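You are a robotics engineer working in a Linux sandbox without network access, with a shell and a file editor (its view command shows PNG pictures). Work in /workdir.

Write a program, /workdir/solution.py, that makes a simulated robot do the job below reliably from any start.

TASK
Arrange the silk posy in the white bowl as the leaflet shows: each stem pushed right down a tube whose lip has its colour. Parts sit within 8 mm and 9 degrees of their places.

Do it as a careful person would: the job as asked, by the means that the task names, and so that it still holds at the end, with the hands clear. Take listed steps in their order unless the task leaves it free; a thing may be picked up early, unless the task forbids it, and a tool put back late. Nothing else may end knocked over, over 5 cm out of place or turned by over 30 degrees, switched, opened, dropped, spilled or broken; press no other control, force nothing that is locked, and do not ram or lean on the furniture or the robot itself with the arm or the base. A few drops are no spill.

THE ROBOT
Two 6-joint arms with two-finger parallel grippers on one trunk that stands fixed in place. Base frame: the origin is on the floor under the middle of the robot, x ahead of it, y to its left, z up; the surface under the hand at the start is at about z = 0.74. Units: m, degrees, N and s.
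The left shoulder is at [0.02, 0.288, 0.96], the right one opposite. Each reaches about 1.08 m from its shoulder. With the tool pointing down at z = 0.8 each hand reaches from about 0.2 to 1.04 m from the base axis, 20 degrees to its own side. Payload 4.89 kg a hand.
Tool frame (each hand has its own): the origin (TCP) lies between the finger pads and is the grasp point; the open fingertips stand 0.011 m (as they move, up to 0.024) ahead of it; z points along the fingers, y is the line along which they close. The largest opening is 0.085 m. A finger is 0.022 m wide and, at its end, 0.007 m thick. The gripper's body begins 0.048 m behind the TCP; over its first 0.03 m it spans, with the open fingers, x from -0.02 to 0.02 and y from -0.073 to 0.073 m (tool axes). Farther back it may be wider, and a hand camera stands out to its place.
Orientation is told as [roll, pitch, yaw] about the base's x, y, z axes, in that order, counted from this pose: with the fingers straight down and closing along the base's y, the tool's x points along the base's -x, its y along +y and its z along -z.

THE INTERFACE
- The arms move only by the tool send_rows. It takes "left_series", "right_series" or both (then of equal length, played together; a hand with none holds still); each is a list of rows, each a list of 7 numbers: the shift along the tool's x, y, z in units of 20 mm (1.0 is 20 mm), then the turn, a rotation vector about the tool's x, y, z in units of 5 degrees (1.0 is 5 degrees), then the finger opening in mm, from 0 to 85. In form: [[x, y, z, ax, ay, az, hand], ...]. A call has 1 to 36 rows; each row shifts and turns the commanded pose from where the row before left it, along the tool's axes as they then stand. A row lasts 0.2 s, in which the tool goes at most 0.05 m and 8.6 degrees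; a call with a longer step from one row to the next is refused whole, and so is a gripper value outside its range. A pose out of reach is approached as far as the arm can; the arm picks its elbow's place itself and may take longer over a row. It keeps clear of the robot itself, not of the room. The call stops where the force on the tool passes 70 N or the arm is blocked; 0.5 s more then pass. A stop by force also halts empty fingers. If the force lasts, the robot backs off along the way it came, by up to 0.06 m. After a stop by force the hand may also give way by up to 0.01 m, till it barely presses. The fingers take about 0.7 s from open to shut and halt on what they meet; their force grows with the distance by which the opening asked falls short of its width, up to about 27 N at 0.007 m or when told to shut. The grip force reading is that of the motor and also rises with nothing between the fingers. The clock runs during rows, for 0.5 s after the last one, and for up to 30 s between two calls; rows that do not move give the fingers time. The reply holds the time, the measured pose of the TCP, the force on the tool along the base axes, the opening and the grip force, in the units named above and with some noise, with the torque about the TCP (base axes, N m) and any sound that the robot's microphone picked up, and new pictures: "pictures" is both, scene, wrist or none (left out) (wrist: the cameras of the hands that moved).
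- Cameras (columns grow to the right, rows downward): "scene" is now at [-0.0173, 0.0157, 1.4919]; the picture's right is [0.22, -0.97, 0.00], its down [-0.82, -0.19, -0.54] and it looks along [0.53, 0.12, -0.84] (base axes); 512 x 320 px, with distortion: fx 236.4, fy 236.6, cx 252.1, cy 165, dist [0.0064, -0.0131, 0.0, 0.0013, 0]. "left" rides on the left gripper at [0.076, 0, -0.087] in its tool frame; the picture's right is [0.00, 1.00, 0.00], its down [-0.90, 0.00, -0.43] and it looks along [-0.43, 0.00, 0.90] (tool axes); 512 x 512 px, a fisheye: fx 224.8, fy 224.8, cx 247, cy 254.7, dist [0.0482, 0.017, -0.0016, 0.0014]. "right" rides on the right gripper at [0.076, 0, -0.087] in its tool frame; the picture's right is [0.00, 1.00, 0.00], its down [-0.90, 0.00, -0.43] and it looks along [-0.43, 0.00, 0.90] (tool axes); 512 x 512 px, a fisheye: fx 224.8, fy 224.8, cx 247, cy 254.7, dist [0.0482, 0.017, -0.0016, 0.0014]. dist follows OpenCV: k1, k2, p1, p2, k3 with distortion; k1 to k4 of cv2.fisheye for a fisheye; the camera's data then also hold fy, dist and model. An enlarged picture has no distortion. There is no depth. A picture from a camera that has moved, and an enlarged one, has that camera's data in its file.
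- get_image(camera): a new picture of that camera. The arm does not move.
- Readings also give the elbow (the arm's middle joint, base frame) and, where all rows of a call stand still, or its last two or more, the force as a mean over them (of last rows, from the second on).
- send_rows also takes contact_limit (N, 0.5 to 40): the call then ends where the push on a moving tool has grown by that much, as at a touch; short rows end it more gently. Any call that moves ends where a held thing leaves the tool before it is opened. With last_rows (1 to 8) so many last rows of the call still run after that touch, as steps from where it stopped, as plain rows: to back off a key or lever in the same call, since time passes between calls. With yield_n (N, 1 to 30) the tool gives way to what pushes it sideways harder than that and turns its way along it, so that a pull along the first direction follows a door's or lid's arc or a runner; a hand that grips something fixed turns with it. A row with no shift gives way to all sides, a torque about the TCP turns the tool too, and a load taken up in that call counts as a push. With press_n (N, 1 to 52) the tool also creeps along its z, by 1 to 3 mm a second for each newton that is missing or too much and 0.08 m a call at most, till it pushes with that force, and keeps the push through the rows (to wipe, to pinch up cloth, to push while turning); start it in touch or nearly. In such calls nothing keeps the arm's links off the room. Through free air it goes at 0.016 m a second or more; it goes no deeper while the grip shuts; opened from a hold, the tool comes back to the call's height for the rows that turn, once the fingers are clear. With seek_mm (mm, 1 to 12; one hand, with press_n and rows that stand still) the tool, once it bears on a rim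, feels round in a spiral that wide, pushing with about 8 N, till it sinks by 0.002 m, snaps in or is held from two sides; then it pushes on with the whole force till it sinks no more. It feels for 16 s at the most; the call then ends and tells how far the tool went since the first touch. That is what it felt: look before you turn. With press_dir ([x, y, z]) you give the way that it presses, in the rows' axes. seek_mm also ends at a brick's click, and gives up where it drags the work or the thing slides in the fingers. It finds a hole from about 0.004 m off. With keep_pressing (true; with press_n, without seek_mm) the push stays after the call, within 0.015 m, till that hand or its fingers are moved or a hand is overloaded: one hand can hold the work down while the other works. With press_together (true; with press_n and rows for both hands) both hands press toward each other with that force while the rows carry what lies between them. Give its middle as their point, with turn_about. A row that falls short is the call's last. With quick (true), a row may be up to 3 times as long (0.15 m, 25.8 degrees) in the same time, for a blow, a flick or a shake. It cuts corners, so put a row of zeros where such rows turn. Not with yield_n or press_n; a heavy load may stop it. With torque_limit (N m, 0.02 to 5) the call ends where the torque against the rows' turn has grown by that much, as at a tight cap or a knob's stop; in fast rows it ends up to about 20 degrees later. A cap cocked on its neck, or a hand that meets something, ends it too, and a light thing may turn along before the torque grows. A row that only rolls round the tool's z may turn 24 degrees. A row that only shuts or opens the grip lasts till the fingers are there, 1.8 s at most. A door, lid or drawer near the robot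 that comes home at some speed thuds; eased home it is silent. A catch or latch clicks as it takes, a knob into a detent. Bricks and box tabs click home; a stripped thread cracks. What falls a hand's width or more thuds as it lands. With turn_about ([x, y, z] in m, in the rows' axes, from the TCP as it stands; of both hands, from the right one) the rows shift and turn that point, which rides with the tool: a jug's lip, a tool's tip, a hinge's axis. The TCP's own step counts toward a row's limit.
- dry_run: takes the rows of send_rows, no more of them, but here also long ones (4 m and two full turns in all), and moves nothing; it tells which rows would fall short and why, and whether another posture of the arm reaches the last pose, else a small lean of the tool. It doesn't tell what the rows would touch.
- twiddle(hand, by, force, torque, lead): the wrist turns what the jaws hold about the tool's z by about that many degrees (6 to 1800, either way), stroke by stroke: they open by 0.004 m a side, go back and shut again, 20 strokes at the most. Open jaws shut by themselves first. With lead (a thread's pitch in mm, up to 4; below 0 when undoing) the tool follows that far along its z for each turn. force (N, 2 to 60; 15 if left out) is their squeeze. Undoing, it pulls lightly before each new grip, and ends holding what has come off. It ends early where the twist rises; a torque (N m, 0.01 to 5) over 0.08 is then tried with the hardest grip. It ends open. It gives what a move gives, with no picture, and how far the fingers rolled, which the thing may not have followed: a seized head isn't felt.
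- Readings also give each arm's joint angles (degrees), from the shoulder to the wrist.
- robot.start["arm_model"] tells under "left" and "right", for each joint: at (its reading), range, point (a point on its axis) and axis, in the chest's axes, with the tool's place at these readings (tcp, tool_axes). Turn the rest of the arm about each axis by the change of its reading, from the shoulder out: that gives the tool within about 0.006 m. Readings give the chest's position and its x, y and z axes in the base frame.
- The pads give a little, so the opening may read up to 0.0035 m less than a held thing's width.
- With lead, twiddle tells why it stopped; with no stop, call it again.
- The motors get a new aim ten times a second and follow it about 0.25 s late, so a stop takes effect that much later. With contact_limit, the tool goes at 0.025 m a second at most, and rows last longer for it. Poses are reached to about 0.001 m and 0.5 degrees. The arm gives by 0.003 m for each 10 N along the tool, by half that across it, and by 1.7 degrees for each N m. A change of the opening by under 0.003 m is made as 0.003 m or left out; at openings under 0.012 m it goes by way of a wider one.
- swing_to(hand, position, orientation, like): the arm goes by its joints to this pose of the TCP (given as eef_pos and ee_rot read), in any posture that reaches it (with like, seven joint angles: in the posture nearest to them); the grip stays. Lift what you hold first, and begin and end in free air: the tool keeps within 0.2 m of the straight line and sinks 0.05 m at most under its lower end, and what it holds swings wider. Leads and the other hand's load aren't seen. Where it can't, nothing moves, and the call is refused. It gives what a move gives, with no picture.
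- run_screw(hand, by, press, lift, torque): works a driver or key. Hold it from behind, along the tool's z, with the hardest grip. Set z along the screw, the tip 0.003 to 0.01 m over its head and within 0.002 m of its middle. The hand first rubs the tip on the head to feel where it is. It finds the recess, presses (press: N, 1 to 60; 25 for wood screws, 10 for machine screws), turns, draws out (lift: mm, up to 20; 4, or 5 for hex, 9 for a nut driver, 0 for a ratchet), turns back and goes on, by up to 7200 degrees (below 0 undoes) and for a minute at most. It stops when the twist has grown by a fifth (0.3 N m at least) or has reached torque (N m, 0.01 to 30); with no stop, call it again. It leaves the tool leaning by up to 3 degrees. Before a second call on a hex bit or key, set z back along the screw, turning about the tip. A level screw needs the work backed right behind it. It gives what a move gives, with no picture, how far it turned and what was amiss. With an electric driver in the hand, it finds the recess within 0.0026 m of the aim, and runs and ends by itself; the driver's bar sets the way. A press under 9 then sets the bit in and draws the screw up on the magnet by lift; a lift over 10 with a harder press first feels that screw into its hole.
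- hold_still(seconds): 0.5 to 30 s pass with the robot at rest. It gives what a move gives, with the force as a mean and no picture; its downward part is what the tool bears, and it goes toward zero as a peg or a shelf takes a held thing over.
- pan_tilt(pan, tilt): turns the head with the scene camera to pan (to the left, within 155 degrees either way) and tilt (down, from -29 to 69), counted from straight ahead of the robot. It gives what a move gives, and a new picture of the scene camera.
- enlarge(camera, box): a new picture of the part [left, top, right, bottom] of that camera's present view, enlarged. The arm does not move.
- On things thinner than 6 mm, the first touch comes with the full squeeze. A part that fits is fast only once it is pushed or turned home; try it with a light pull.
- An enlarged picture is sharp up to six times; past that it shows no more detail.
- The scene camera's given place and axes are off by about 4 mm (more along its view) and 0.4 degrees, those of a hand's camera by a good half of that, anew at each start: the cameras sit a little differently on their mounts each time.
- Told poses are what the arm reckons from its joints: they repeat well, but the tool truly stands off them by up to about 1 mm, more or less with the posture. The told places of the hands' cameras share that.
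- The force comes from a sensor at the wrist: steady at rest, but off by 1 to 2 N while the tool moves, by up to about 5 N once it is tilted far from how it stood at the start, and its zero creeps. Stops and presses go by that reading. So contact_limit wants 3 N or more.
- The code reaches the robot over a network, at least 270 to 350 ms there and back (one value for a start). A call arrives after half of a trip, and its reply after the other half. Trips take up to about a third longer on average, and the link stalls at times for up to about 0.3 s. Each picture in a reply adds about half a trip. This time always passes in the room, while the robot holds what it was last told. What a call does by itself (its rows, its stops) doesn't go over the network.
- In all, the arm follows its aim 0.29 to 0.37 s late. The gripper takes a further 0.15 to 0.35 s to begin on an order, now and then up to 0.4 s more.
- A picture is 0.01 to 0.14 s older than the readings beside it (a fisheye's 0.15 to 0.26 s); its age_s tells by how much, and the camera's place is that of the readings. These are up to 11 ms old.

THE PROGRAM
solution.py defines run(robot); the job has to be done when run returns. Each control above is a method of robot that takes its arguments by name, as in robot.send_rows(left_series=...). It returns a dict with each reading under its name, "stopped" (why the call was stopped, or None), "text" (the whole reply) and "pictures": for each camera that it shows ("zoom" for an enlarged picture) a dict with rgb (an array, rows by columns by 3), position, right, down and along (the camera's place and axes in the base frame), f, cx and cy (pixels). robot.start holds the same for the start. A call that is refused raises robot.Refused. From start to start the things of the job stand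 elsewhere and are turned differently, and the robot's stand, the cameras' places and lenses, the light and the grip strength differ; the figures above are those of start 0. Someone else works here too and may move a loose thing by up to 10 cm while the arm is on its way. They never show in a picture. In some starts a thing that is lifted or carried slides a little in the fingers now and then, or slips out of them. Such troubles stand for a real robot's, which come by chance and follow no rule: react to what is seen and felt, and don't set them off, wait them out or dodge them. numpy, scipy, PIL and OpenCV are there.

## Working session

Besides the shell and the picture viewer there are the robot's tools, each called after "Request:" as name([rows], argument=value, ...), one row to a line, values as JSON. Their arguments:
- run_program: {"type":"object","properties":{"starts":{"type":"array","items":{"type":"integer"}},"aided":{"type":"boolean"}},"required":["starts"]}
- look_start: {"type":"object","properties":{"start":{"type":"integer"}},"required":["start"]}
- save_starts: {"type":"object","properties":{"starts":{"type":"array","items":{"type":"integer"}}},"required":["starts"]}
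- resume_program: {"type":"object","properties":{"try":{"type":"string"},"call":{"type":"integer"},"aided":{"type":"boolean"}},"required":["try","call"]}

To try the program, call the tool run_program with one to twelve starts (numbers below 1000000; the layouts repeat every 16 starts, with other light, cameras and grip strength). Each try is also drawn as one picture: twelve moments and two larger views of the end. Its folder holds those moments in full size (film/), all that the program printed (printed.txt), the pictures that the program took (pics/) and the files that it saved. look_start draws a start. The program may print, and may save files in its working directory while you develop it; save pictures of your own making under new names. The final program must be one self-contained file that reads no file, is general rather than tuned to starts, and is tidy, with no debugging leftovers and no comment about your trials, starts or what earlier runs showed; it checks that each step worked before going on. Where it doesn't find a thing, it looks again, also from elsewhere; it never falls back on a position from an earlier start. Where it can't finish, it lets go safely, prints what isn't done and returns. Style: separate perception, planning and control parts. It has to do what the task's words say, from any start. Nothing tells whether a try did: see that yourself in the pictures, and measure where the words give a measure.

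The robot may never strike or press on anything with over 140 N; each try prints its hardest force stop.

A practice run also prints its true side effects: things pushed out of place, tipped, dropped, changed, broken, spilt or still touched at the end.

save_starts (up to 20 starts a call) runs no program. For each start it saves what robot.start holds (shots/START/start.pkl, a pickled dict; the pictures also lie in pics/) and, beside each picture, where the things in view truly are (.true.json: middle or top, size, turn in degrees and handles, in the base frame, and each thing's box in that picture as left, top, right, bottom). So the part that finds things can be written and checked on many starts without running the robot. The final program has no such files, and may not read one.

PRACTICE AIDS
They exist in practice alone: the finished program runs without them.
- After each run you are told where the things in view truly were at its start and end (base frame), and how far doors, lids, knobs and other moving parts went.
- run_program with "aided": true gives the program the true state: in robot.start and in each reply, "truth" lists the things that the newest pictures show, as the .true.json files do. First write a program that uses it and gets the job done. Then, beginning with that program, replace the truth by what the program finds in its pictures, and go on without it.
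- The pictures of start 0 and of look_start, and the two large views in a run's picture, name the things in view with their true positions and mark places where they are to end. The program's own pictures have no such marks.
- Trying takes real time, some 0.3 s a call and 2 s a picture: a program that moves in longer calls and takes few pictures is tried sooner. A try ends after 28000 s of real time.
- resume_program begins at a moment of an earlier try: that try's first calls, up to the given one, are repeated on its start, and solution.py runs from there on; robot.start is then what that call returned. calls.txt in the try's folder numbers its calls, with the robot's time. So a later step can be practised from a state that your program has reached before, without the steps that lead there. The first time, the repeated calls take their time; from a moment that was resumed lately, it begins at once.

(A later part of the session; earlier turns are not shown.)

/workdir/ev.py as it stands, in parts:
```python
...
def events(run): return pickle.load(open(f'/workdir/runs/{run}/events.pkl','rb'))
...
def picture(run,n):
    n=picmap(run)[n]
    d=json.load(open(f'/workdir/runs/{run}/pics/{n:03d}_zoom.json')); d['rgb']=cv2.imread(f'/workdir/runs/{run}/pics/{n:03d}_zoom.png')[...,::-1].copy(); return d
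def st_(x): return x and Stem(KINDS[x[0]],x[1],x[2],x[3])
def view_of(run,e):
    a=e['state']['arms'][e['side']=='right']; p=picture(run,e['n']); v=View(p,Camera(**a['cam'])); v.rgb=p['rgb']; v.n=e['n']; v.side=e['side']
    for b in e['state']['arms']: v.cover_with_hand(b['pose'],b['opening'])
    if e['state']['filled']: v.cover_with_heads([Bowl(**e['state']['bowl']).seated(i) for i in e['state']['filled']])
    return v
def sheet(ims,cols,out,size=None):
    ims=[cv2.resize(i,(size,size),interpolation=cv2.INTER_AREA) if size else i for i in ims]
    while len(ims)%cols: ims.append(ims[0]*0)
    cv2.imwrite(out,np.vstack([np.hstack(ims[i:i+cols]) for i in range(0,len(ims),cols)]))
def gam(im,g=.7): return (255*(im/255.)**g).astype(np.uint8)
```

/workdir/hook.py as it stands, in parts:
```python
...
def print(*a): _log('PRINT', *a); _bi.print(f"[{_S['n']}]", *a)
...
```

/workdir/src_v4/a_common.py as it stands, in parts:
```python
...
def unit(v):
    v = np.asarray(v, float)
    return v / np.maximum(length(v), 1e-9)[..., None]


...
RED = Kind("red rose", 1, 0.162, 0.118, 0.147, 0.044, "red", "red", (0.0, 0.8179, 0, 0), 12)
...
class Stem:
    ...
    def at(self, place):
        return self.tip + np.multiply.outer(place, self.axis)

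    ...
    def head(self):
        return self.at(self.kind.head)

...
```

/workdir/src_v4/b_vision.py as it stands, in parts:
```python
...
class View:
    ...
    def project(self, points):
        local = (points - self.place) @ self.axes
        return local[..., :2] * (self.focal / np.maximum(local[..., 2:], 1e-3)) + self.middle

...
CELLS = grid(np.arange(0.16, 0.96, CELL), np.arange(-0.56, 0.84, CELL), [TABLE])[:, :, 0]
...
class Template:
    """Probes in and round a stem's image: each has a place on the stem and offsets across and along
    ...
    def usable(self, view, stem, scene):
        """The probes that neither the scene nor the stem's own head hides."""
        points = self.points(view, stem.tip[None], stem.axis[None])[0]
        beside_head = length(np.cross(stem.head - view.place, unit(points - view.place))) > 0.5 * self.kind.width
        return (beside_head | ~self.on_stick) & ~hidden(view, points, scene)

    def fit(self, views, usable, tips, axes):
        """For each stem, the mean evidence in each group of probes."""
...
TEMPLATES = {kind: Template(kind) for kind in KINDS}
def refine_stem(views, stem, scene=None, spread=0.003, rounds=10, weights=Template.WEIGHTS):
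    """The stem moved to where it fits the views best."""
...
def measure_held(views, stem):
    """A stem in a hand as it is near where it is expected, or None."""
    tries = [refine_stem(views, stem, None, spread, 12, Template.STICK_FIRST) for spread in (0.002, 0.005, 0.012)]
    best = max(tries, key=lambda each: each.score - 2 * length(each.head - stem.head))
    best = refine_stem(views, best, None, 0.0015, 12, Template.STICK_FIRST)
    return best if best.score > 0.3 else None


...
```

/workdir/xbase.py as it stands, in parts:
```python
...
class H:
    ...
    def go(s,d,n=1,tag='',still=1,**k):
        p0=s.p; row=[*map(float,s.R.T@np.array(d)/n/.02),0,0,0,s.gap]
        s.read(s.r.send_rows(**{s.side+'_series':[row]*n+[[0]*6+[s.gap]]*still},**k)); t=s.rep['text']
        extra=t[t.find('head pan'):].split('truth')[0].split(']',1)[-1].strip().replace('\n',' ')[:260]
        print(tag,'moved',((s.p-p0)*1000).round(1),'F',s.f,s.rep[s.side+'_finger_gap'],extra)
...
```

```bash
cd /workdir && sed -n 322,440p runs/022_start42/dev.txt | cut -c1-190
```

```text
[ 673 1597.1] DRAG left pink rose [0.403 0.48  0.759] [-0.17  0.98  0.  ] cost 12.9 tilt 2
[ 676 1608.3]   feel left False left 0.8  [0.2, -0.2, -0.3] 0.0585
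[ 678 1612.0]   feel left True left 31.4  [-1.1, -0.5, 11.2] 0.0265
[ 686 1626.9]   stem pink rose [0.4   0.497 0.759] score 0.76 dtip [2.7, -19.2, 0.0] dhead [2.0, -19.1, -0.6] z [2.3, 18.5] truth-me [0.5, -0.2, -0.3] along -0.3
[ 686 1626.9] DRAG left pink rose [0.402 0.478 0.758] [-0.17  0.98  0.  ] cost 12.9 tilt 2
[ 689 1638.0]   feel left False left 0.3  [0.1, -0.7, -0.3] 0.0585
[ 691 1641.4]    stop: stopped in row 2 (left hand): the force on the tool passed its limit at 70 N (the readings are from after the stop); the commanded pose is now the measured one
[ 691 1641.4]   feel left True left 33.8  [-1.7, 1.6, 5.4] 0.0304
[ 699 1656.5]   stem pink rose [0.399 0.495 0.758] score 0.74 dtip [2.6, -22.8, 0.0] dhead [2.6, -22.9, 0.6] z [2.3, 19.1] truth-me [-0.0, -0.6, -0.6] along -0.7
[ 699 1656.5] DRAG left pink rose [0.402 0.473 0.759] [-0.17  0.98  0.  ] cost 12.8 tilt 2
[ 702 1667.9]   feel left False left 0.7  [0.0, 0.1, -0.1] 0.058
[ 704 1672.0]   feel left True left 33.0  [-1.7, 3.1, 8.2] 0.0289
[ 712 1686.1]   stem pink rose [0.399 0.49  0.759] score 0.77 dtip [4.1, -20.7, 0.0] dhead [3.2, -20.7, 0.1] z [2.3, 19.2] truth-me [0.5, -0.2, -0.6] along -0.3
[ 712 1686.1] DRAG left pink rose [0.402 0.469 0.759] [-0.17  0.98  0.  ] cost 12.8 tilt 2
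[ 715 1701.4]   feel left False left 1.0  [0.0, -0.5, -0.2] 0.058
[ 717 1705.1]   feel left True left 31.1  [-0.2, 3.5, 6.3] 0.0283
[ 725 1722.9]   stem pink rose [0.399 0.486 0.759] score 0.72 dtip [3.7, -19.4, 0.0] dhead [3.8, -19.4, 0.0] z [2.3, 19.2] truth-me [-0.2, -0.0, -0.7] along -0.1
[ 725 1722.9] DRAG left pink rose [0.403 0.467 0.759] [-0.17  0.98  0.  ] cost 12.9 tilt 2
[ 728 1738.6]   feel left False left 0.7  [0.2, -0.7, -0.4] 0.0585
[ 730 1742.7]   feel left True left 32.5  [-0.7, 2.9, 8.2] 0.0291
[ 732 1747.5]   off goal left False [-0.2, -1.7, -4.2] [0.4  0.46 0.85]
[ 739 1762.8]   stem pink rose [0.399 0.484 0.759] score 0.75 dtip [2.8, -21.7, 0.0] dhead [2.9, -21.6, -0.7] z [2.3, 18.5] truth-me [-0.0, 0.3, -0.3] along 0.3
[ 739 1762.8] DRAG left pink rose [0.402 0.463 0.759] [-0.17  0.98  0.  ] cost 12.9 tilt 2
[ 742 1774.6]   feel left False left 0.8  [0.0, -0.8, -0.4] 0.058
[ 744 1778.8]   feel left True left 29.5  [-0.4, 3.8, 6.4] 0.0265
[ 752 1793.8]   stem pink rose [0.399 0.48  0.759] score 0.76 dtip [2.9, -19.3, 0.0] dhead [2.6, -19.4, 0.9] z [2.3, 19.4] truth-me [0.3, 0.4, -0.8] along 0.3
[ 752 1793.8] DRAG left pink rose [0.402 0.46  0.759] [-0.17  0.98  0.  ] cost 12.9 tilt 1
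[ 755 1805.7]   feel left False left 1.0  [0.0, -0.8, 0.0] 0.0585
[ 757 1809.4]   feel left True left 31.8  [0.0, -0.4, -0.7] 0.038
[ 765 1824.2]   stem pink rose [0.399 0.478 0.759] score 0.75 dtip [2.5, -20.3, 0.0] dhead [2.4, -20.2, -0.7] z [2.3, 18.7] truth-me [-0.1, 0.4, -0.4] along 0.4
[ 765 1824.2] DRAG left pink rose [0.401 0.458 0.759] [-0.17  0.98  0.  ] cost 12.8 tilt 2
[ 768 1836.0]   feel left False left 1.0  [-0.2, -0.7, -0.4] 0.0585
[ 770 1839.9]   feel left True left 33.8  [-1.4, -0.6, 10.4] 0.0281
[ 772 1844.7]   off goal left False [-1.0, -1.0, -4.5] [0.4  0.45 0.86]
[ 779 1856.7]   stem pink rose [0.398 0.475 0.759] score 0.74 dtip [3.1, -22.4, 0.0] dhead [2.4, -22.4, -0.2] z [2.3, 18.6] truth-me [0.2, 0.5, -0.3] along 0.5
[ 779 1856.7] DRAG left pink rose [0.401 0.452 0.759] [-0.17  0.98  0.  ] cost 12.8 tilt 2
[ 782 1868.6]   feel left False left 1.3  [-0.1, -1.0, -0.5] 0.058
[ 784 1872.8]   feel left True left 30.6  [0.5, 1.5, 5.3] 0.0268
[ 792 1887.6]   stem pink rose [0.398 0.47  0.759] score 0.77 dtip [3.6, -19.7, 0.0] dhead [2.7, -19.8, -0.1] z [2.3, 18.5] truth-me [0.1, 0.1, -0.3] along 0.0
[ 792 1887.6] DRAG left pink rose [0.4   0.45  0.759] [-0.17  0.98  0.  ] cost 12.7 tilt 2
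[ 795 1899.5]   feel left False left 0.9  [-0.1, -0.9, -0.2] 0.0585
[ 797 1903.7]   feel left True left 27.9  [-1.9, -0.7, 11.1] 0.0273
[ 805 1918.3]   stem pink rose [0.397 0.467 0.759] score 0.74 dtip [4.3, -16.2, 0.0] dhead [3.4, -16.3, 0.3] z [2.3, 18.8] truth-me [0.4, 0.1, -0.4] along 0.0
[ 805 1918.3] DRAG left pink rose [0.401 0.451 0.759] [-0.17  0.98  0.  ] cost 12.8 tilt 2
[ 808 1930.3]   feel left False left 1.3  [-0.1, -1.1, -0.5] 0.0585
[ 810 1934.5]    stop: stopped in row 3 (left hand): the force on the tool passed its limit at 70 N (the readings are from after the stop); the commanded pose is now the measured one
[ 810 1934.5]   feel left True left 32.7  [-2.4, 1.1, 4.5] 0.0296
[ 818 1950.2]   stem pink rose [0.398 0.468 0.759] score 0.76 dtip [3.8, -21.5, 0.0] dhead [2.8, -21.6, 0.5] z [2.3, 19.4] truth-me [0.1, 0.4, -0.7] along 0.3
[ 818 1950.2] DRAG left pink rose [0.4   0.446 0.759] [-0.17  0.98  0.  ] cost 12.8 tilt 2
[ 821 1965.9]   feel left False left 0.9  [-0.3, -0.7, -0.7] 0.0585
[ 823 1970.2]   feel left True left 32.0  [-1.7, -0.7, 7.6] 0.0265
[ 831 1989.6]   stem pink rose [0.397 0.464 0.759] score 0.76 dtip [3.2, -21.2, 0.0] dhead [1.1, -21.2, -1.0] z [2.3, 18.3] truth-me [0.2, 0.4, -0.2] along 0.3
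[ 835 2005.5]   weigh -3.0
[ 835 2005.5] GRIP right pink rose [0.398 0.442 0.758] pl 87.2 sl 106.0 side -0.0 at [2.6, 0.0, 21.2] score 0.64 gap 0.01 cost 11.1 tilt 30
[ 836 2009.1]   feel right False left 0.7  [-0.9, 3.2, 2.8] 0.0104
[ 837 2011.2]   got True 0.0044
[ 838 2014.1]   feel right False left 1.0 tip off 0.0 [-0.6, 3.1, 1.9] 0.0044
[ 839 2015.5]   weigh -2.5
[ 844 2025.8]   held score 0.75 dtip [-0.7, -0.1, 0.3] dhead [-0.2, -0.7, 1.0] truth-me [0.6, 0.4, -0.3] along 0.1
[ 844 2025.8]   hold right pl 87.4 sl 105.5 side -0.5 at [2.5, -0.2, 20.9] score 0.75 gap 0.0044
[ 846 2030.2] GRIP left pink rose [0.439 0.419 0.971] pl 129.1 sl 20.0 side 0.0 at [0.6, 0.0, 11.8] score 0.75 gap 0.062 cost 0.0 tilt 42
[ 847 2033.8]   feel left False left 0.7  [0.4, -0.4, -1.2] 0.0619
[ 848 2035.8]   got True 0.0395
[ 853 2042.7]   held score 0.75 dtip [-0.0, -1.9, 0.4] dhead [-0.2, -0.7, -1.1] truth-me [0.7, 0.4, -1.0] along -0.3
[ 853 2042.7]   hold left pl 130.3 sl 20.6 side -0.8 at [0.5, 0.5, 11.8] score 0.75 gap 0.0395
[ 854 2049.2] INSERT left (14, 225)
[ 858 2061.2]   bowl ([1.1, 0.7], 0.0) [13]
[ 859 2064.6]   feel left False left 0.4 tip off 0.2 [-0.1, -0.7, -1.1] 0.0395
[ 860 2066.6]   pre tip off 0.8
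[ 861 2070.8]   feel left False left 0.7 tip off 0.5 [0.7, -1.4, -0.8] 0.0395
[ 863 2075.4]   feel left True left 6.2 tip off 1.0 [0.2, -1.8, -0.9] 0.0395
[ 866 2080.2]   inserted True 16
[ 874 2104.7]   stem red rose [0.47  0.294 0.763] score 0.79 dtip [4.2, 1.5, 0.5] dhead [3.1, 6.4, -0.8] z [2.8, 21.9] 
[ 876 2123.7] DRAG left red rose [0.473 0.3   0.762] [-0.94 -0.34  0.  ] cost 9.5 tilt 2
[ 879 2132.1]   feel left False left 1.2  [-0.7, -0.9, -0.9] 0.0608
[ 881 2136.1]    stop: stopped in row 2 (left hand): the force on the tool passed its limit at 70 N (the readings are from after the stop); the commanded pose is now the measured one
[ 881 2136.1]   feel left True left 35.6  [-1.6, -1.1, 4.1] 0.0335
[ 892 2165.7]   stem red rose [0.457 0.294 0.762] score 0.80 dtip [25.0, 7.5, 1.1] dhead [25.0, 6.9, 0.4] z [3.9, 22.3] 
[ 894 2187.5] DRAG left red rose [0.482 0.301 0.762] [-0.94 -0.34  0.  ] cost 9.6 tilt 2
[ 897 2196.1]   feel left False left 0.3  [-0.8, -1.2, -0.8] 0.0595
[ 899 2200.1]   feel left True left 33.2  [-6.8, -2.2, 8.9] 0.0299
[ 911 2227.5]   stem red rose [0.466 0.295 0.762] score 0.73 dtip [22.5, 8.2, -0.2] dhead [22.8, 6.9, -0.1] z [3.7, 22.2] 
[ 913 2248.0] DRAG left red rose [0.488 0.302 0.762] [-0.94 -0.34  0.  ] cost 9.8 tilt 2
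[ 916 2256.5]   feel left False left 1.2  [-0.3, -1.4, -0.7] 0.0601
[ 918 2260.9]   feel left True left 31.1  [-3.2, -2.6, 5.1] 0.0296
[ 928 2288.9]   stem red rose [0.472 0.296 0.762] score 0.75 dtip [21.5, 6.6, 0.2] dhead [21.4, 6.6, -0.3] z [3.8, 21.9] 
[ 930 2309.1] DRAG left red rose [0.493 0.303 0.762] [-0.94 -0.34  0.  ] cost 9.9 tilt 2
[ 933 2317.7]   feel left False left 1.2  [-0.3, -1.6, -1.0] 0.0601
[ 935 2321.7]   feel left True left 28.7  [-0.4, -1.5, -1.6] 0.0296
[ 945 2356.5]   stem red rose [0.477 0.297 0.762] score 0.83 dtip [19.9, 6.2, -0.4] dhead [20.1, 6.2, 1.2] z [3.5, 23.1] 
[ 947 2378.7] DRAG left red rose [0.497 0.303 0.763] [-0.94 -0.34  0.  ] cost 9.9 tilt 1
[ 950 2387.2]   feel left False left 1.3  [-0.5, -1.6, -1.3] 0.0603
[ 952 2391.9]    stop: stopped in row 7 (left hand): the held thing left the tool; the commanded pose is now the measured one
[ 952 2391.9]   feel left True left 11.3  [-0.3, -1.3, -1.8] 0.0299
[ 967 2433.0]   stem red rose [0.48  0.297 0.763] score 0.78 dtip [3.1, -0.8, 0.3] dhead [3.0, -0.6, -0.4] z [3.7, 22.7] 
[ 970 2440.2]   weigh -1.6
[ 970 2440.2] GRIP right red rose [0.483 0.297 0.763] pl 107.2 sl 70.0 side 0.0 at [-2.1, -0.0, 17.7] score 0.66 gap 0.01 cost 5.8 tilt 16
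[ 971 2443.8]   feel right False left 1.1  [-1.7, -1.7, 1.4] 0.0099
[ 972 2445.8]   got True 0.0047
[ 973 2448.8]   feel right False left 0.2 tip off 0.7 [-1.7, -2.2, 1.3] 0.0044
[ 974 2450.1]   weigh -1.2
[ 981 2465.4]   held score 0.75 dtip [0.8, 0.6, 0.5] dhead [0.2, 1.3, 0.0] 
[ 981 2465.4]   hold right pl 106.0 sl 70.1 side 0.1 at [-2.7, -0.3, 19.5] score 0.75 gap 0.0044
[ 984 2477.5] GRIP left red rose [0.441 0.361 0.91 ] pl 145.0 sl 12.0 side 0.0 at [0.4, -0.0, 11.9] score 0.75 gap 0.066 cost 0.0 tilt 47
[ 985 2481.1]   feel left False left 0.2  [0.9, -0.8, -2.1] 0.066
[ 986 2483.9]   got True 0.0445
[ 991 2490.7]   held score 0.71 dtip [-7.4, -11.4, 22.0] dhead [2.2, 9.0, 3.8] 
[ 991 2490.7]   hold left pl 135.5 sl 0.9 side 0.2 at [3.9, 0.4, 11.9] score 0.71 gap 0.0445
[ 992 2497.2] INSERT left (16, 230)
[ 996 2503.9]   bowl ([-0.2, -0.1], 0.1) [9]
[ 997 2507.3]   feel left False left 0.7 tip off 1.2 [-0.5, -1.3, -1.4] 0.0445
[ 998 2509.1]   pre tip off 0.5
[ 999 2513.4]   feel left False left 0.8 tip off 0.7 [-0.3, -1.8, -1.1] 0.0445
[1001 2517.1]   feel left True left 11.0 tip off 0.6 [-0.2, -1.7, -1.1] 0.0445
[1002 2534.9]   SEEK [-3.5, 0.5, -1.0] sank 1.0
[1005 2540.1]   NOT SEATED red rose 1 
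[1011 2549.7]   NOT SEATED red rose 3 
[1011 2549.7] PRINT Looking again: a stem does not stand in its tube.
[1036 2589.2]   bowl ([0.8, 0.2], 0.0) [0, 0, 5, 6, 0, 0, 0, 1, 4, 10, 5, 0]
```

```bash
cd /workdir && export OMP_NUM_THREADS=1 && cat > q.py <<'EOF'
from ev import *
run='022_start42'
ev=[e for e in events(run) if e['tag']=='look']
print([ (e['n'],e['side']) for e in ev if 660<e['n']<700 or e['n']>865][:60])
ns=[e['n'] for e in ev]
def near(n): return min(ns,key=lambda m:abs(m-n))
sel=[n for n in ns if 975<n<1012]
print(sel)
sheet([gam(picture(run,n)['rgb'][...,::-1]) for n in sel],3,'v/a.png',440)
sel=[n for n in ns if 676<n<687 or 866<n<875]
print(sel)
sheet([gam(picture(run,n)['rgb'][...,::-1]) for n in sel],3,'v/b.png',440)
EOF
python3 q.py
```

```text
[(669, 'left'), (671, 'left'), (673, 'left'), (682, 'left'), (684, 'left'), (686, 'left'), (695, 'left'), (697, 'left'), (699, 'left'), (866, 'left'), (870, 'right'), (872, 'right'), (874, 'right'), (887, 'right'), (890, 'right'), (892, 'right'), (905, 'right'), (909, 'right'), (911, 'right'), (924, 'right'), (926, 'right'), (928, 'right'), (941, 'right'), (943, 'right'), (945, 'right'), (959, 'right'), (963, 'right'), (967, 'right'), (980, 'left'), (981, 'right'), (990, 'left'), (991, 'right'), (996, 'left'), (1005, 'left'), (1007, 'left'), (1009, 'left'), (1011, 'left'), (1169, 'left'), (1171, 'left'), (1173, 'left'), (1175, 'left'), (1177, 'left'), (1179, 'left'), (1181, 'left'), (1183, 'left')]
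[980, 981, 990, 991, 996, 1005, 1007, 1009, 1011]
[682, 684, 686, 870, 872, 874]
```

View /workdir/v/a.png

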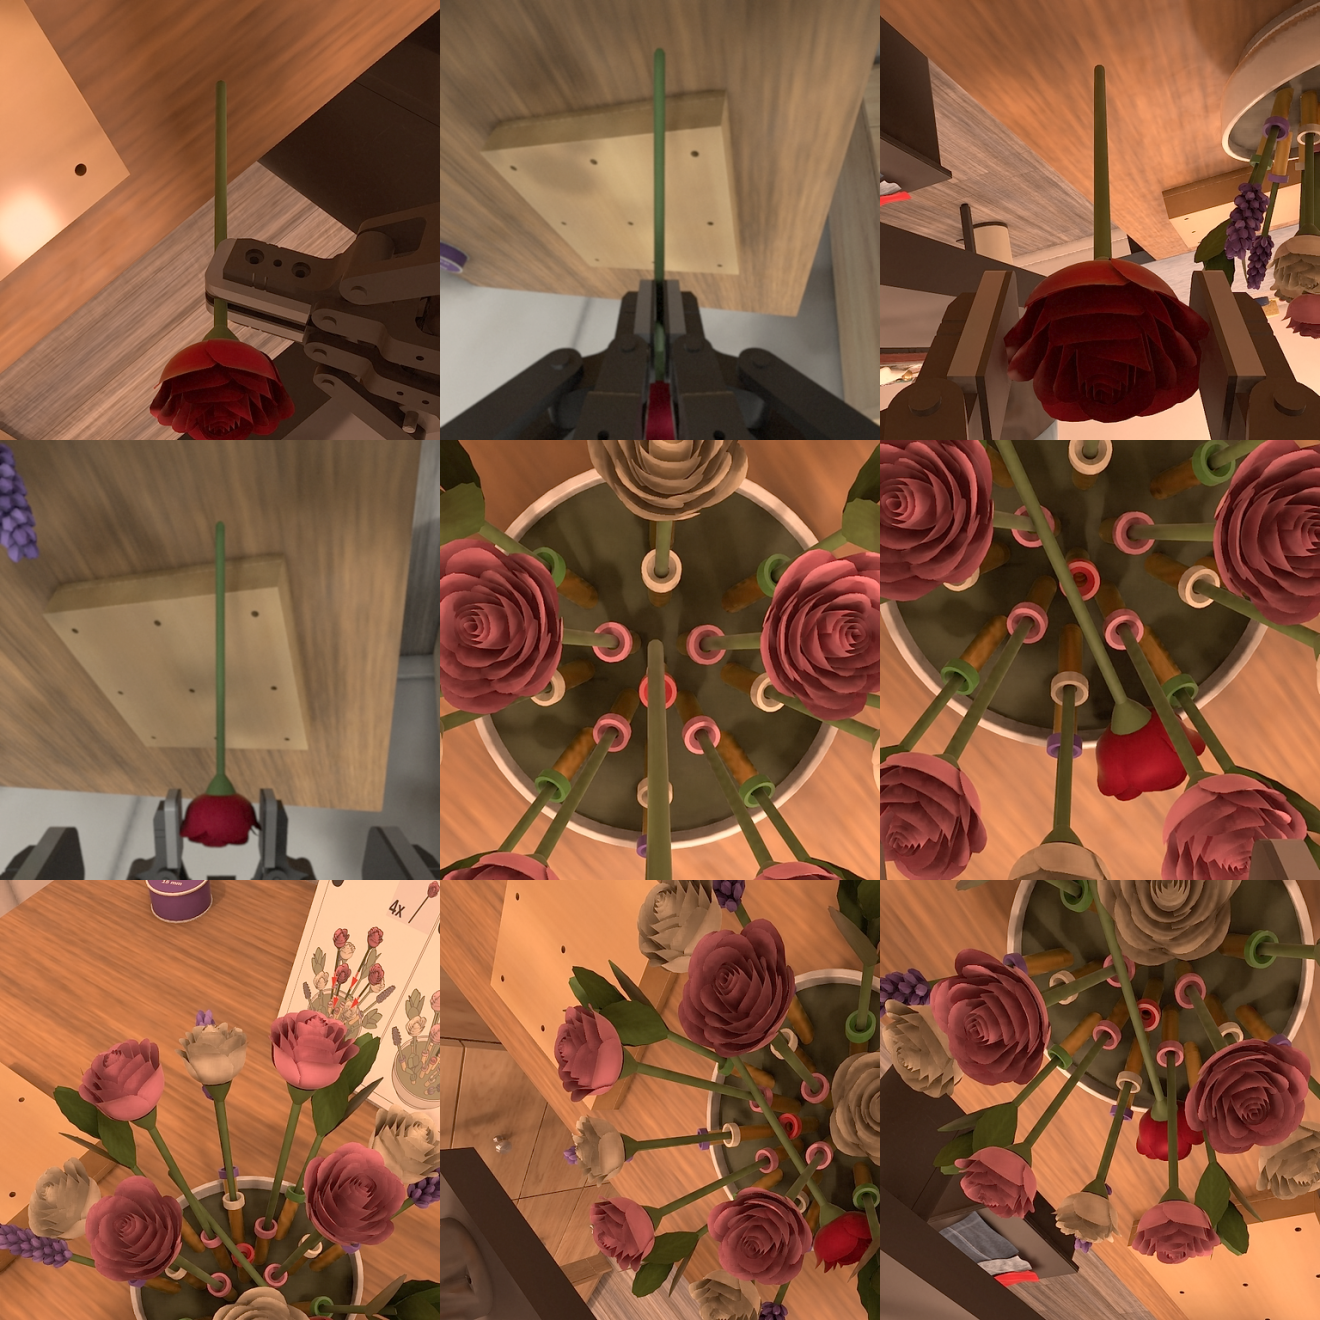

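View /workdir/v/b.png

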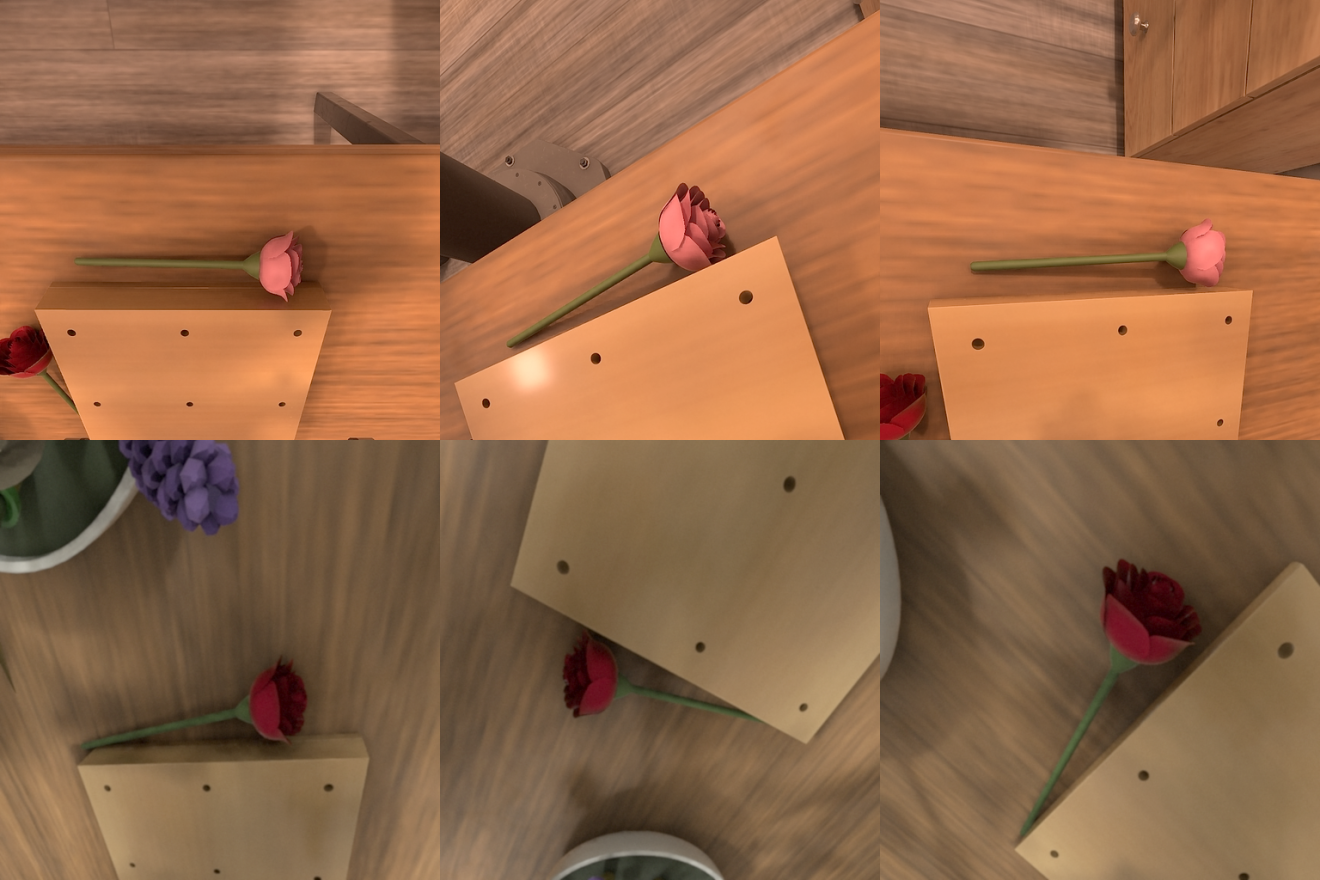

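```bash
cd /workdir && export OMP_NUM_THREADS=1 && cat > q.py <<'EOF'
from ev import *
run='022_start42'
E=events(run)
looks={e['n']:e for e in E if e['tag']=='look'}
h=[e for e in E if e['tag']=='held' and e['n']==991][0]
vs=[view_of(run,looks[n]) for n in h['views']]
ims=[]
b,a=st_(h['before']),st_(h['after'])
print('before',b.tip,b.axis,'after',a.tip,a.axis)
for v in vs:
    im=gam(v.rgb[...,::-1]).copy()
    for s,c in ((b,(255,0,0)),(a,(0,255,255))):
        p=v.project(s.at(np.array([0,s.kind.bare,s.kind.head,s.kind.length])))
        for q in p: cv2.circle(im,tuple(np.round(q).astype(int)),3,c,-1)
    ims.append(im); print(v.place.round(3), unit(b.tip-v.place).round(2))
for k in range(6):
    r=measure_held(vs,b); print(r.tip.round(4),r.head.round(4),round(r.score,3))
for sp in (.002,.005,.012):
    r=refine_stem(vs,b,None,sp,12,Template.STICK_FIRST); print(sp,r.tip.round(4),r.head.round(4),round(r.score,3))
sheet(ims,2,'v/a.png')
EOF
python3 q.py
```

```text
before [0.44052869 0.27555195 0.79110055] [0.00198725 0.58205814 0.81314474] after [0.43309802 0.26411463 0.81314334] [0.06779944 0.72136888 0.68922433]
[0.471 0.478 0.921] [-0.13 -0.84 -0.54]
[0.367 0.171 0.989] [ 0.31  0.44 -0.84]
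[0.4331 0.2642 0.8132] [0.4431 0.3704 0.9144] 0.714
[0.4394 0.2728 0.7955] [0.4379 0.3549 0.9175] 0.707
[0.4331 0.2642 0.8131] [0.4431 0.3702 0.9145] 0.715
[0.4316 0.2615 0.8168] [0.4435 0.3716 0.9135] 0.719
[0.4374 0.2701 0.8011] [0.44   0.3612 0.9164] 0.707
[0.4415 0.2761 0.79  ] [0.4367 0.3501 0.917 ] 0.72
0.002 [0.4415 0.2759 0.7898] [0.4418 0.3621 0.9089] 0.662
0.005 [0.4371 0.2696 0.8016] [0.4399 0.3611 0.9167] 0.705
0.012 [0.4321 0.2623 0.8155] [0.4432 0.3708 0.9141] 0.718
```

View /workdir/v/a.png

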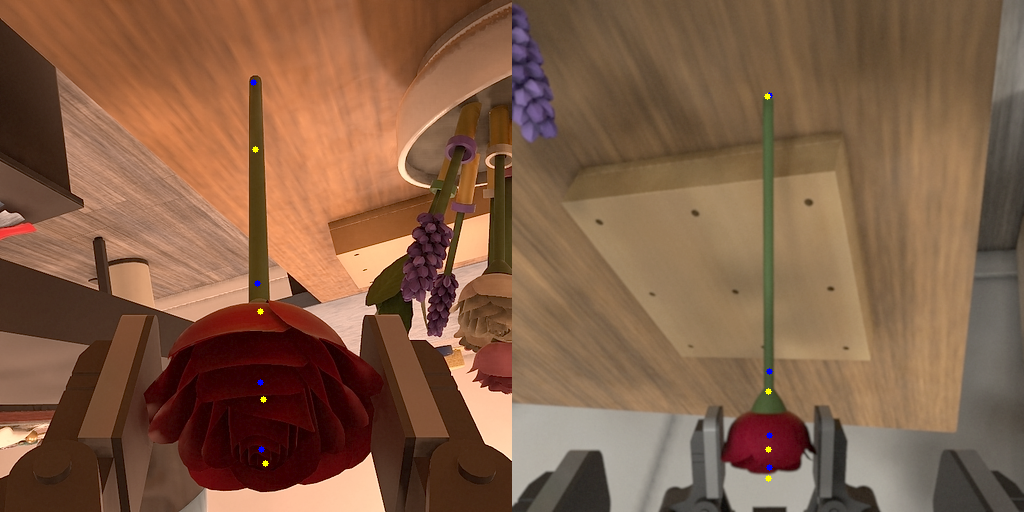

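```bash
cd /workdir && export OMP_NUM_THREADS=1 && cat > q.py <<'EOF'
from ev import *
run='022_start42'
E=events(run)
looks={e['n']:e for e in E if e['tag']=='look'}
h=[e for e in E if e['tag']=='held' and e['n']==991][0]
vs=[view_of(run,looks[n]) for n in h['views']]
b,a=st_(h['before']),st_(h['after'])
T=TEMPLATES[RED]
ims=[]
for v in vs:
    print(v.camera.cast, v.rgb[90,255], v.rgb[150,256], v.rgb[250,258], v.rgb[90,280])
    u=T.usable(v,b,None); print((u[:,None]*T.member).sum(0),T.member.sum(0))
    print(T.fit([v],[u],np.array([b.tip,a.tip]),np.array([b.axis,a.axis])).round(2))
    ims+= [cv2.cvtColor((v.maps['green']*255).astype(np.uint8),cv2.COLOR_GRAY2BGR), cv2.cvtColor((np.clip(v.maps['front'],0,.5)*500).astype(np.uint8),cv2.COLOR_GRAY2BGR), v.rgb[...,::-1]]
sheet(ims,3,'v/a.png',420)
EOF
python3 q.py
```

```text
[ 0.39516828 -0.33722001] [49 29  8] [52 33  9] [49 32  7] [179  90  47]
[22. 22.  3.  3.  9.  5.] [24. 24.  3.  3.  9. 12.]
[[0.37 0.04 0.35 0.18 0.71 0.17]
 [0.62 0.04 0.61 0.5  0.85 0.08]]
[ 0.02332738 -0.0851291 ] [92 62 37] [50 65 32] [54 68 36] [94 65 39]
[24. 24.  3.  3.  9.  6.] [24. 24.  3.  3.  9. 12.]
[[0.64 0.04 0.96 0.01 0.72 0.07]
 [0.66 0.04 0.96 0.01 0.88 0.07]]
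```

View /workdir/v/a.png

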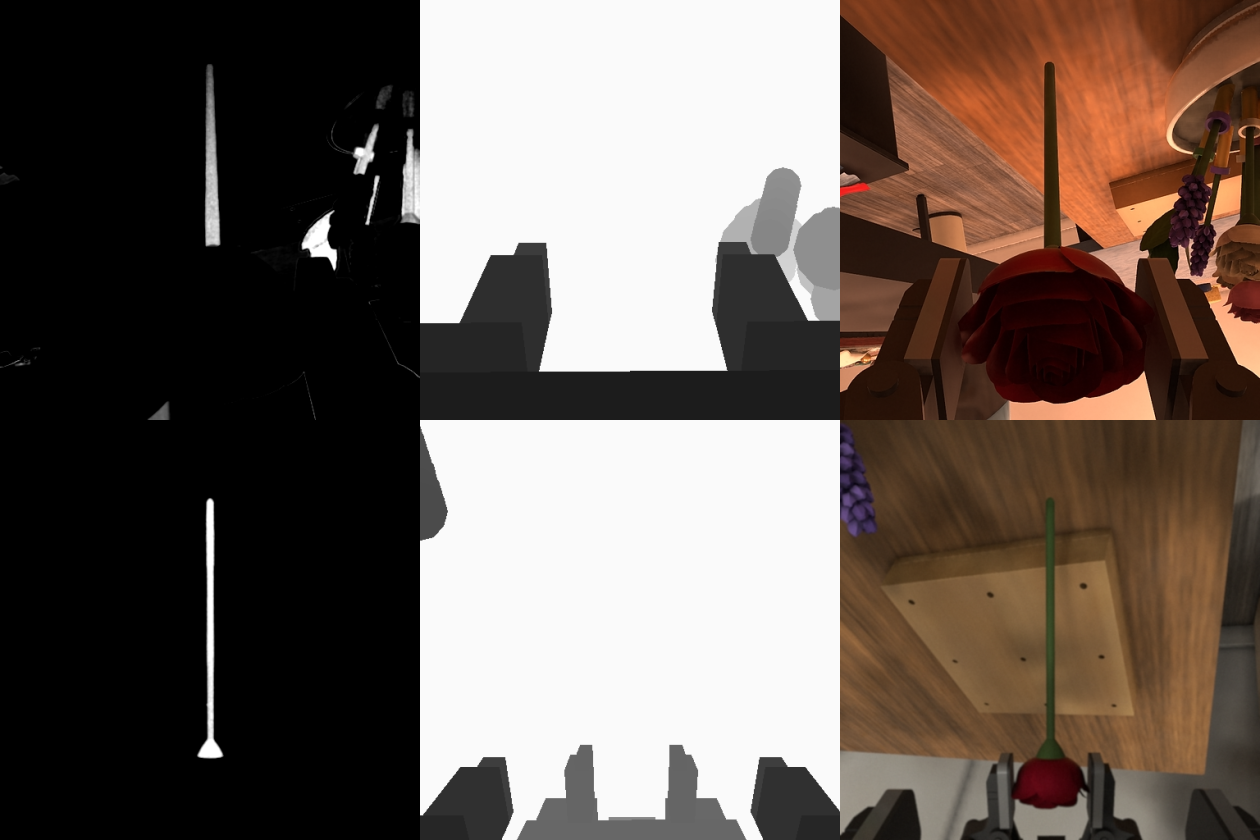

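```bash
cd /workdir && cat xbase.py; python3 - <<'EOF'
import pickle
EOF
grep -n "floor\|cream" runs/016_start17/printed.txt | head; sed -n 70,80p runs/022_start33/calls.txt | cut -c1-300; ls runs/022_start33/pics | head -5
```

```text
import numpy as np, cv2
from scipy.spatial.transform import Rotation
class H:
    def __init__(s,robot,side,gap): s.r=robot; s.side=side; s.gap=gap; s.read(robot.start)
    def read(s,r):
        s.rep=r; s.R=Rotation.from_euler('xyz',r[s.side+'_ee_rot'],degrees=True).as_matrix()@np.diag([-1,1,-1.]); s.p=np.array(r[s.side+'_eef_pos']); s.f=np.array(r[s.side+'_contact_force'])
    def go(s,d,n=1,tag='',still=1,**k):
        p0=s.p; row=[*map(float,s.R.T@np.array(d)/n/.02),0,0,0,s.gap]
        s.read(s.r.send_rows(**{s.side+'_series':[row]*n+[[0]*6+[s.gap]]*still},**k)); t=s.rep['text']
        extra=t[t.find('head pan'):].split('truth')[0].split(']',1)[-1].strip().replace('\n',' ')[:260]
        print(tag,'moved',((s.p-p0)*1000).round(1),'F',s.f,s.rep[s.side+'_finger_gap'],extra)
    def truth(s,name,near):
        r=s.r.get_image(camera=s.side); t=min([t for t in r['truth'] if t['name']==name],key=lambda t:np.linalg.norm(np.array(t['centre'][:2])-near)); print('  ',t['centre'],t['yaw'],t.get('tilt'))
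def goto(h,R,p,n=4,tag='',**k):
    rv=Rotation.from_matrix(h.R.T@R).as_rotvec(degrees=True)/n; rows=[]; Rc=h.R; d=(np.array(p)-h.p)/n
    for i in range(n): rows.append([*map(float,Rc.T@d/.02),*map(float,rv/5),h.gap]); Rc=Rc@Rotation.from_rotvec(rv,degrees=True).as_matrix()
    h.read(h.r.send_rows(**{h.side+'_series':rows+[[0]*6+[h.gap]]},**k)); print(tag,'left',((np.array(p)-h.p)*1000).round(1),h.f,h.rep[h.side+'_finger_gap'],h.rep['stopped'])
def unit(v): v=np.array(v,float); return v/np.linalg.norm(v)
1:[422] Looking again: the cream rose is no longer where it was.
2:[488] Looking again: no cream rose is to be had.
3:[514] Looking again: no cream rose is to be had.
4:[540] Looking again: no cream rose is to be had.
5:[566] Looking again: no cream rose is to be had.
6:[592] Looking again: no cream rose is to be had.
7:[618] Looking again: no cream rose is to be had.
8:[644] Looking again: no cream rose is to be had.
9:[670] Looking again: no cream rose is to be had.
70 154.7 s enlarge
71 157.5 s send_rows
72 158.9 s send_rows
73 160.2 s hold_still
74 163.9 s send_rows
75 166.1 s send_rows
76 168.6 s send_rows
77 169.9 s send_rows
78 173.2 s send_rows
79 175.7 s send_rows
80 176.1 s enlarge
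000_left.json
000_left.png
000_right.json
000_right.png
000_scene.json
```

View /workdir/runs/022_start33/film.png

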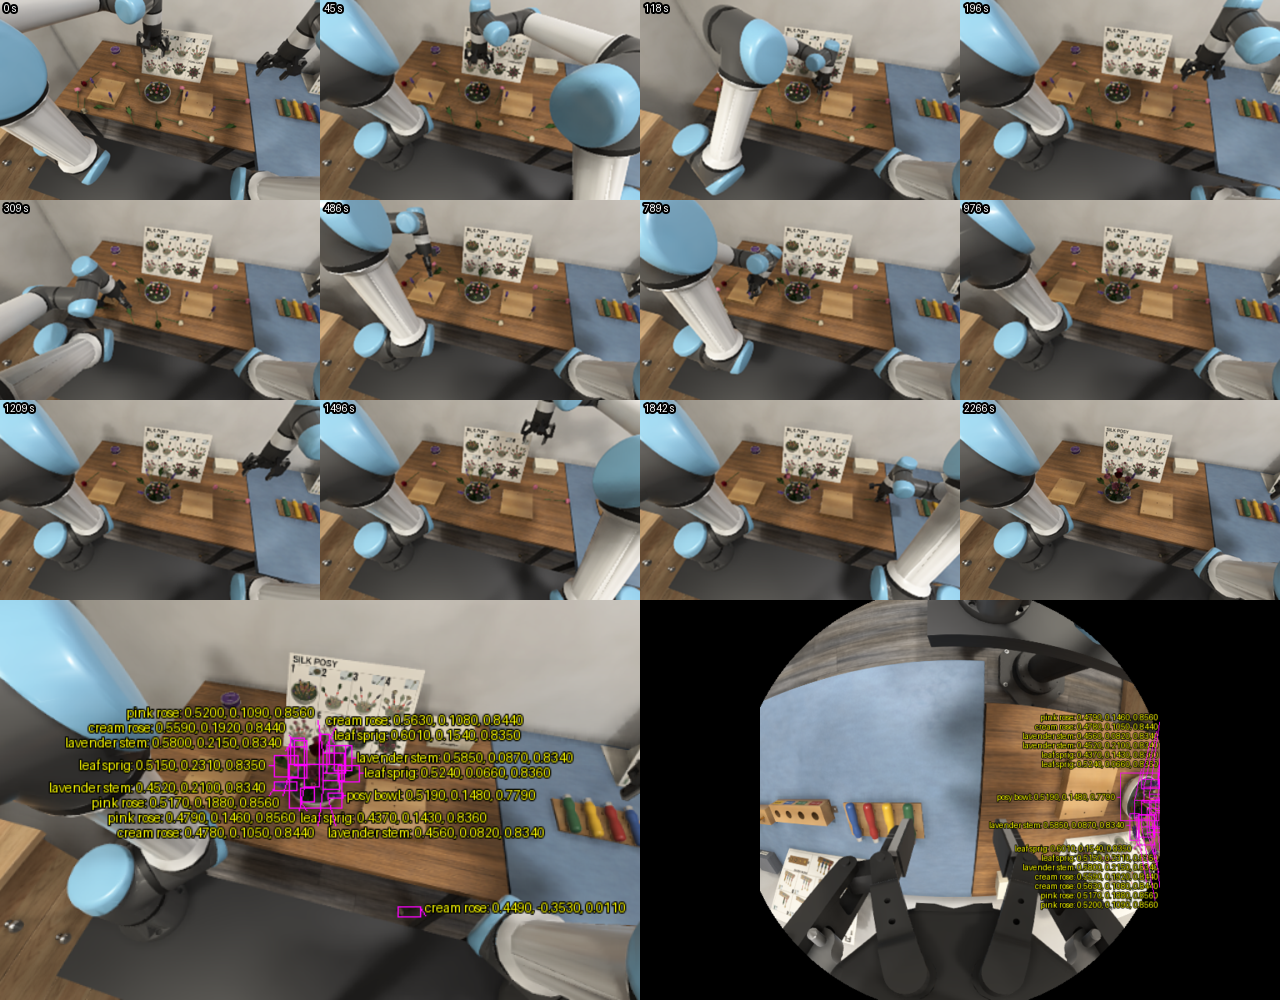

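```bash
cd /workdir && cat > x3.py <<'EOF'

def run(robot):
    h=H(robot,'right',0)
    def tr(tag):
        r=robot.get_image(camera='right')
        print(tag,[(t['name'][:4],t['centre'],t['yaw']) for t in r['truth'] if t['centre'][1]<-.1 and t['name'][:4] in('crea','leaf')])
    print(h.p,h.R.round(2).tolist())
    tr('start')
    for i in range(4):
        h.go([0,0,.008],2,'up'); tr(i)
EOF
cat xbase.py x3.py > solution.py
```

```text
(no output)
```

Request:
resume_program(try="022_start33", call=75, aided=true)

```text
start 33: the program ran to its end; ended at 176 s after 9 calls; force stops 0; side effects: ps cream3 on the floor; picture: runs/023_start33/film.png
truly, at the start (base frame, m): posy bowl middle [0.518, 0.148, 0.779], turned -88.0 degrees; leaf sprig middle [0.336, 0.268, 0.75], turned 122.0 degrees; leaf sprig middle [0.352, 0.105, 0.75], turned -74.0 degrees; leaf sprig middle [0.345, 0.437, 0.75], turned -174.0 degrees; leaf sprig middle [0.394, -0.268, 0.75], turned 20.0 degrees; lavender stem middle [0.391, 0.394, 0.808], turned -90.0 degrees; lavender stem middle [0.436, -0.178, 0.808], turned 2.0 degrees; lavender stem middle [0.463, 0.544, 0.808], turned 90.0 degrees; lavender stem middle [0.501, -0.027, 0.808], turned -178.0 degrees; cream rose middle [0.552, 0.289, 0.752], turned 117.0 degrees; cream rose middle [0.364, 0.021, 0.751], turned -6.0 degrees; cream rose middle [0.339, 0.569, 0.75], turned -61.0 degrees; cream rose middle [0.319, -0.153, 0.752], turned -17.0 degrees; pink rose middle [0.694, 0.473, 0.752], turned 163.0 degrees; pink rose middle [0.549, 0.015, 0.751], turned 77.0 degrees; pink rose middle [0.376, 0.635, 0.752], turned 120.0 degrees
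truly, at the end (base frame, m): posy bowl middle [0.518, 0.148, 0.779], turned -88.0 degrees; leaf sprig middle [0.336, 0.268, 0.75], turned 122.0 degrees; leaf sprig middle [0.352, 0.105, 0.75], turned -74.0 degrees; leaf sprig middle [0.345, 0.437, 0.75], turned -174.0 degrees; leaf sprig middle [0.393, -0.262, 0.75], turned 21.0 degrees; lavender stem middle [0.391, 0.394, 0.808], turned -90.0 degrees; lavender stem middle [0.436, -0.178, 0.808], turned 2.0 degrees; lavender stem middle [0.463, 0.544, 0.808], turned 90.0 degrees; lavender stem middle [0.501, -0.027, 0.808], turned -178.0 degrees; cream rose middle [0.552, 0.289, 0.752], turned 117.0 degrees; cream rose middle [0.364, 0.021, 0.751], turned -6.0 degrees; cream rose middle [0.339, 0.569, 0.75], turned -61.0 degrees; cream rose middle [0.449, -0.35, 0.011], turned 38.0 degrees; pink rose middle [0.694, 0.473, 0.752], turned 163.0 degrees; pink rose middle [0.673, -0.267, 0.751], turned 177.0 degrees; pink rose middle [0.376, 0.635, 0.752], turned 120.0 degrees
[ 0.3892 -0.263   0.7702] [[-0.4, 0.91, -0.12], [0.87, 0.42, 0.26], [0.28, -0.0, -0.96]]
start [('leaf', [0.394, -0.268, 0.75], 20.0), ('crea', [0.319, -0.153, 0.752], -17.0)]
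up moved [-0.2  0.3  8. ] F [ 0.6 -1.   0.6] 0.0044 
0 [('leaf', [0.394, -0.268, 0.758], 20.0), ('crea', [0.319, -0.153, 0.752], -17.0)]
up moved [-0.2 -0.4  7.8] F [ 0.3 -1.2  1.1] 0.0044 
1 [('leaf', [0.393, -0.268, 0.766], 20.0), ('crea', [0.389, -0.354, 0.055], -134.0)]
up moved [-0.3  0.4  7.9] F [ 0.6 -1.2  0.8] 0.0 heard: thud stopped in row 3 (right hand): the held thing left the tool; the commanded pose is now the measured one
2 [('leaf', [0.394, -0.261, 0.75], 21.0), ('crea', [0.449, -0.35, 0.011], 38.0)]
up moved [ 0.  -0.1  7.9] F [ 0.4 -1.2  1.3] 0.0 
3 [('leaf', [0.393, -0.262, 0.75], 21.0), ('crea', [0.449, -0.35, 0.011], 38.0)]
```

```bash
cd /workdir && export OMP_NUM_THREADS=1 && ls runs/023_start33/pics && python3 - <<'EOF'
from ev import *
import glob
fs=sorted(glob.glob('runs/023_start33/pics/*right.png'))
print(fs)
ims=[gam(cv2.imread(f)) for f in fs[-5:-1]]+[gam(picture('022_start33',n)['rgb'][...,::-1]) for n in (66,68)]
sheet(ims,3,'v/a.png',450)
E=events('022_start33')
s=[e for e in E if e['tag']=='stock'][0]
for x in s['state']['loose']:
    x=st_(x)
    if x.head[1]<-.1: print(x.kind.name,x.tip.round(3),x.head.round(3))
t=s['table']; print(CELLS[t].min(0),CELLS[t].max(0))
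EOF
ls runs
```

```text
098_right.json
098_right.png
100_right.json
100_right.png
102_right.json
102_right.png
105_right.json
105_right.png
107_right.json
107_right.png
['runs/023_start33/pics/098_right.png', 'runs/023_start33/pics/100_right.png', 'runs/023_start33/pics/102_right.png', 'runs/023_start33/pics/105_right.png', 'runs/023_start33/pics/107_right.png']
leaf sprig [ 0.367 -0.216  0.742] [ 0.406 -0.3    0.759]
lavender stem [ 0.437 -0.179  0.748] [ 0.437 -0.179  0.843]
cream rose [ 0.337 -0.096  0.743] [ 0.303 -0.201  0.756]
pink rose [ 0.6   -0.275  0.742] [ 0.604 -0.405  0.76 ]
[ 0.3   -0.424  0.74 ] [0.824 0.772 0.74 ]
002_start1
003_start0
004_start0
005_start0
006_start0
006_start1
006_start2
006_start3
006_start4
006_start5
006_start6
006_start7
007_start10
007_start11
007_start12
007_start13
007_start14
007_start15
007_start8
007_start9
008_start5
009_start4
009_start5
010_start4
011_start4
011_start5
012_start0
012_start11
012_start14
012_start15
012_start3
012_start6
013_start15
014_start15
015_start11
015_start4
016_start17
016_start18
016_start23
016_start24
016_start25
016_start26
016_start27
016_start29
017_start17
018_start16
018_start19
018_start20
018_start21
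018_start22
018_start28
018_start30
018_start31
019_start28
020_start28
021_start30
022_start28
022_start30
022_start31
022_start33
022_start34
022_start39
022_start42
022_start43
023_start33
```

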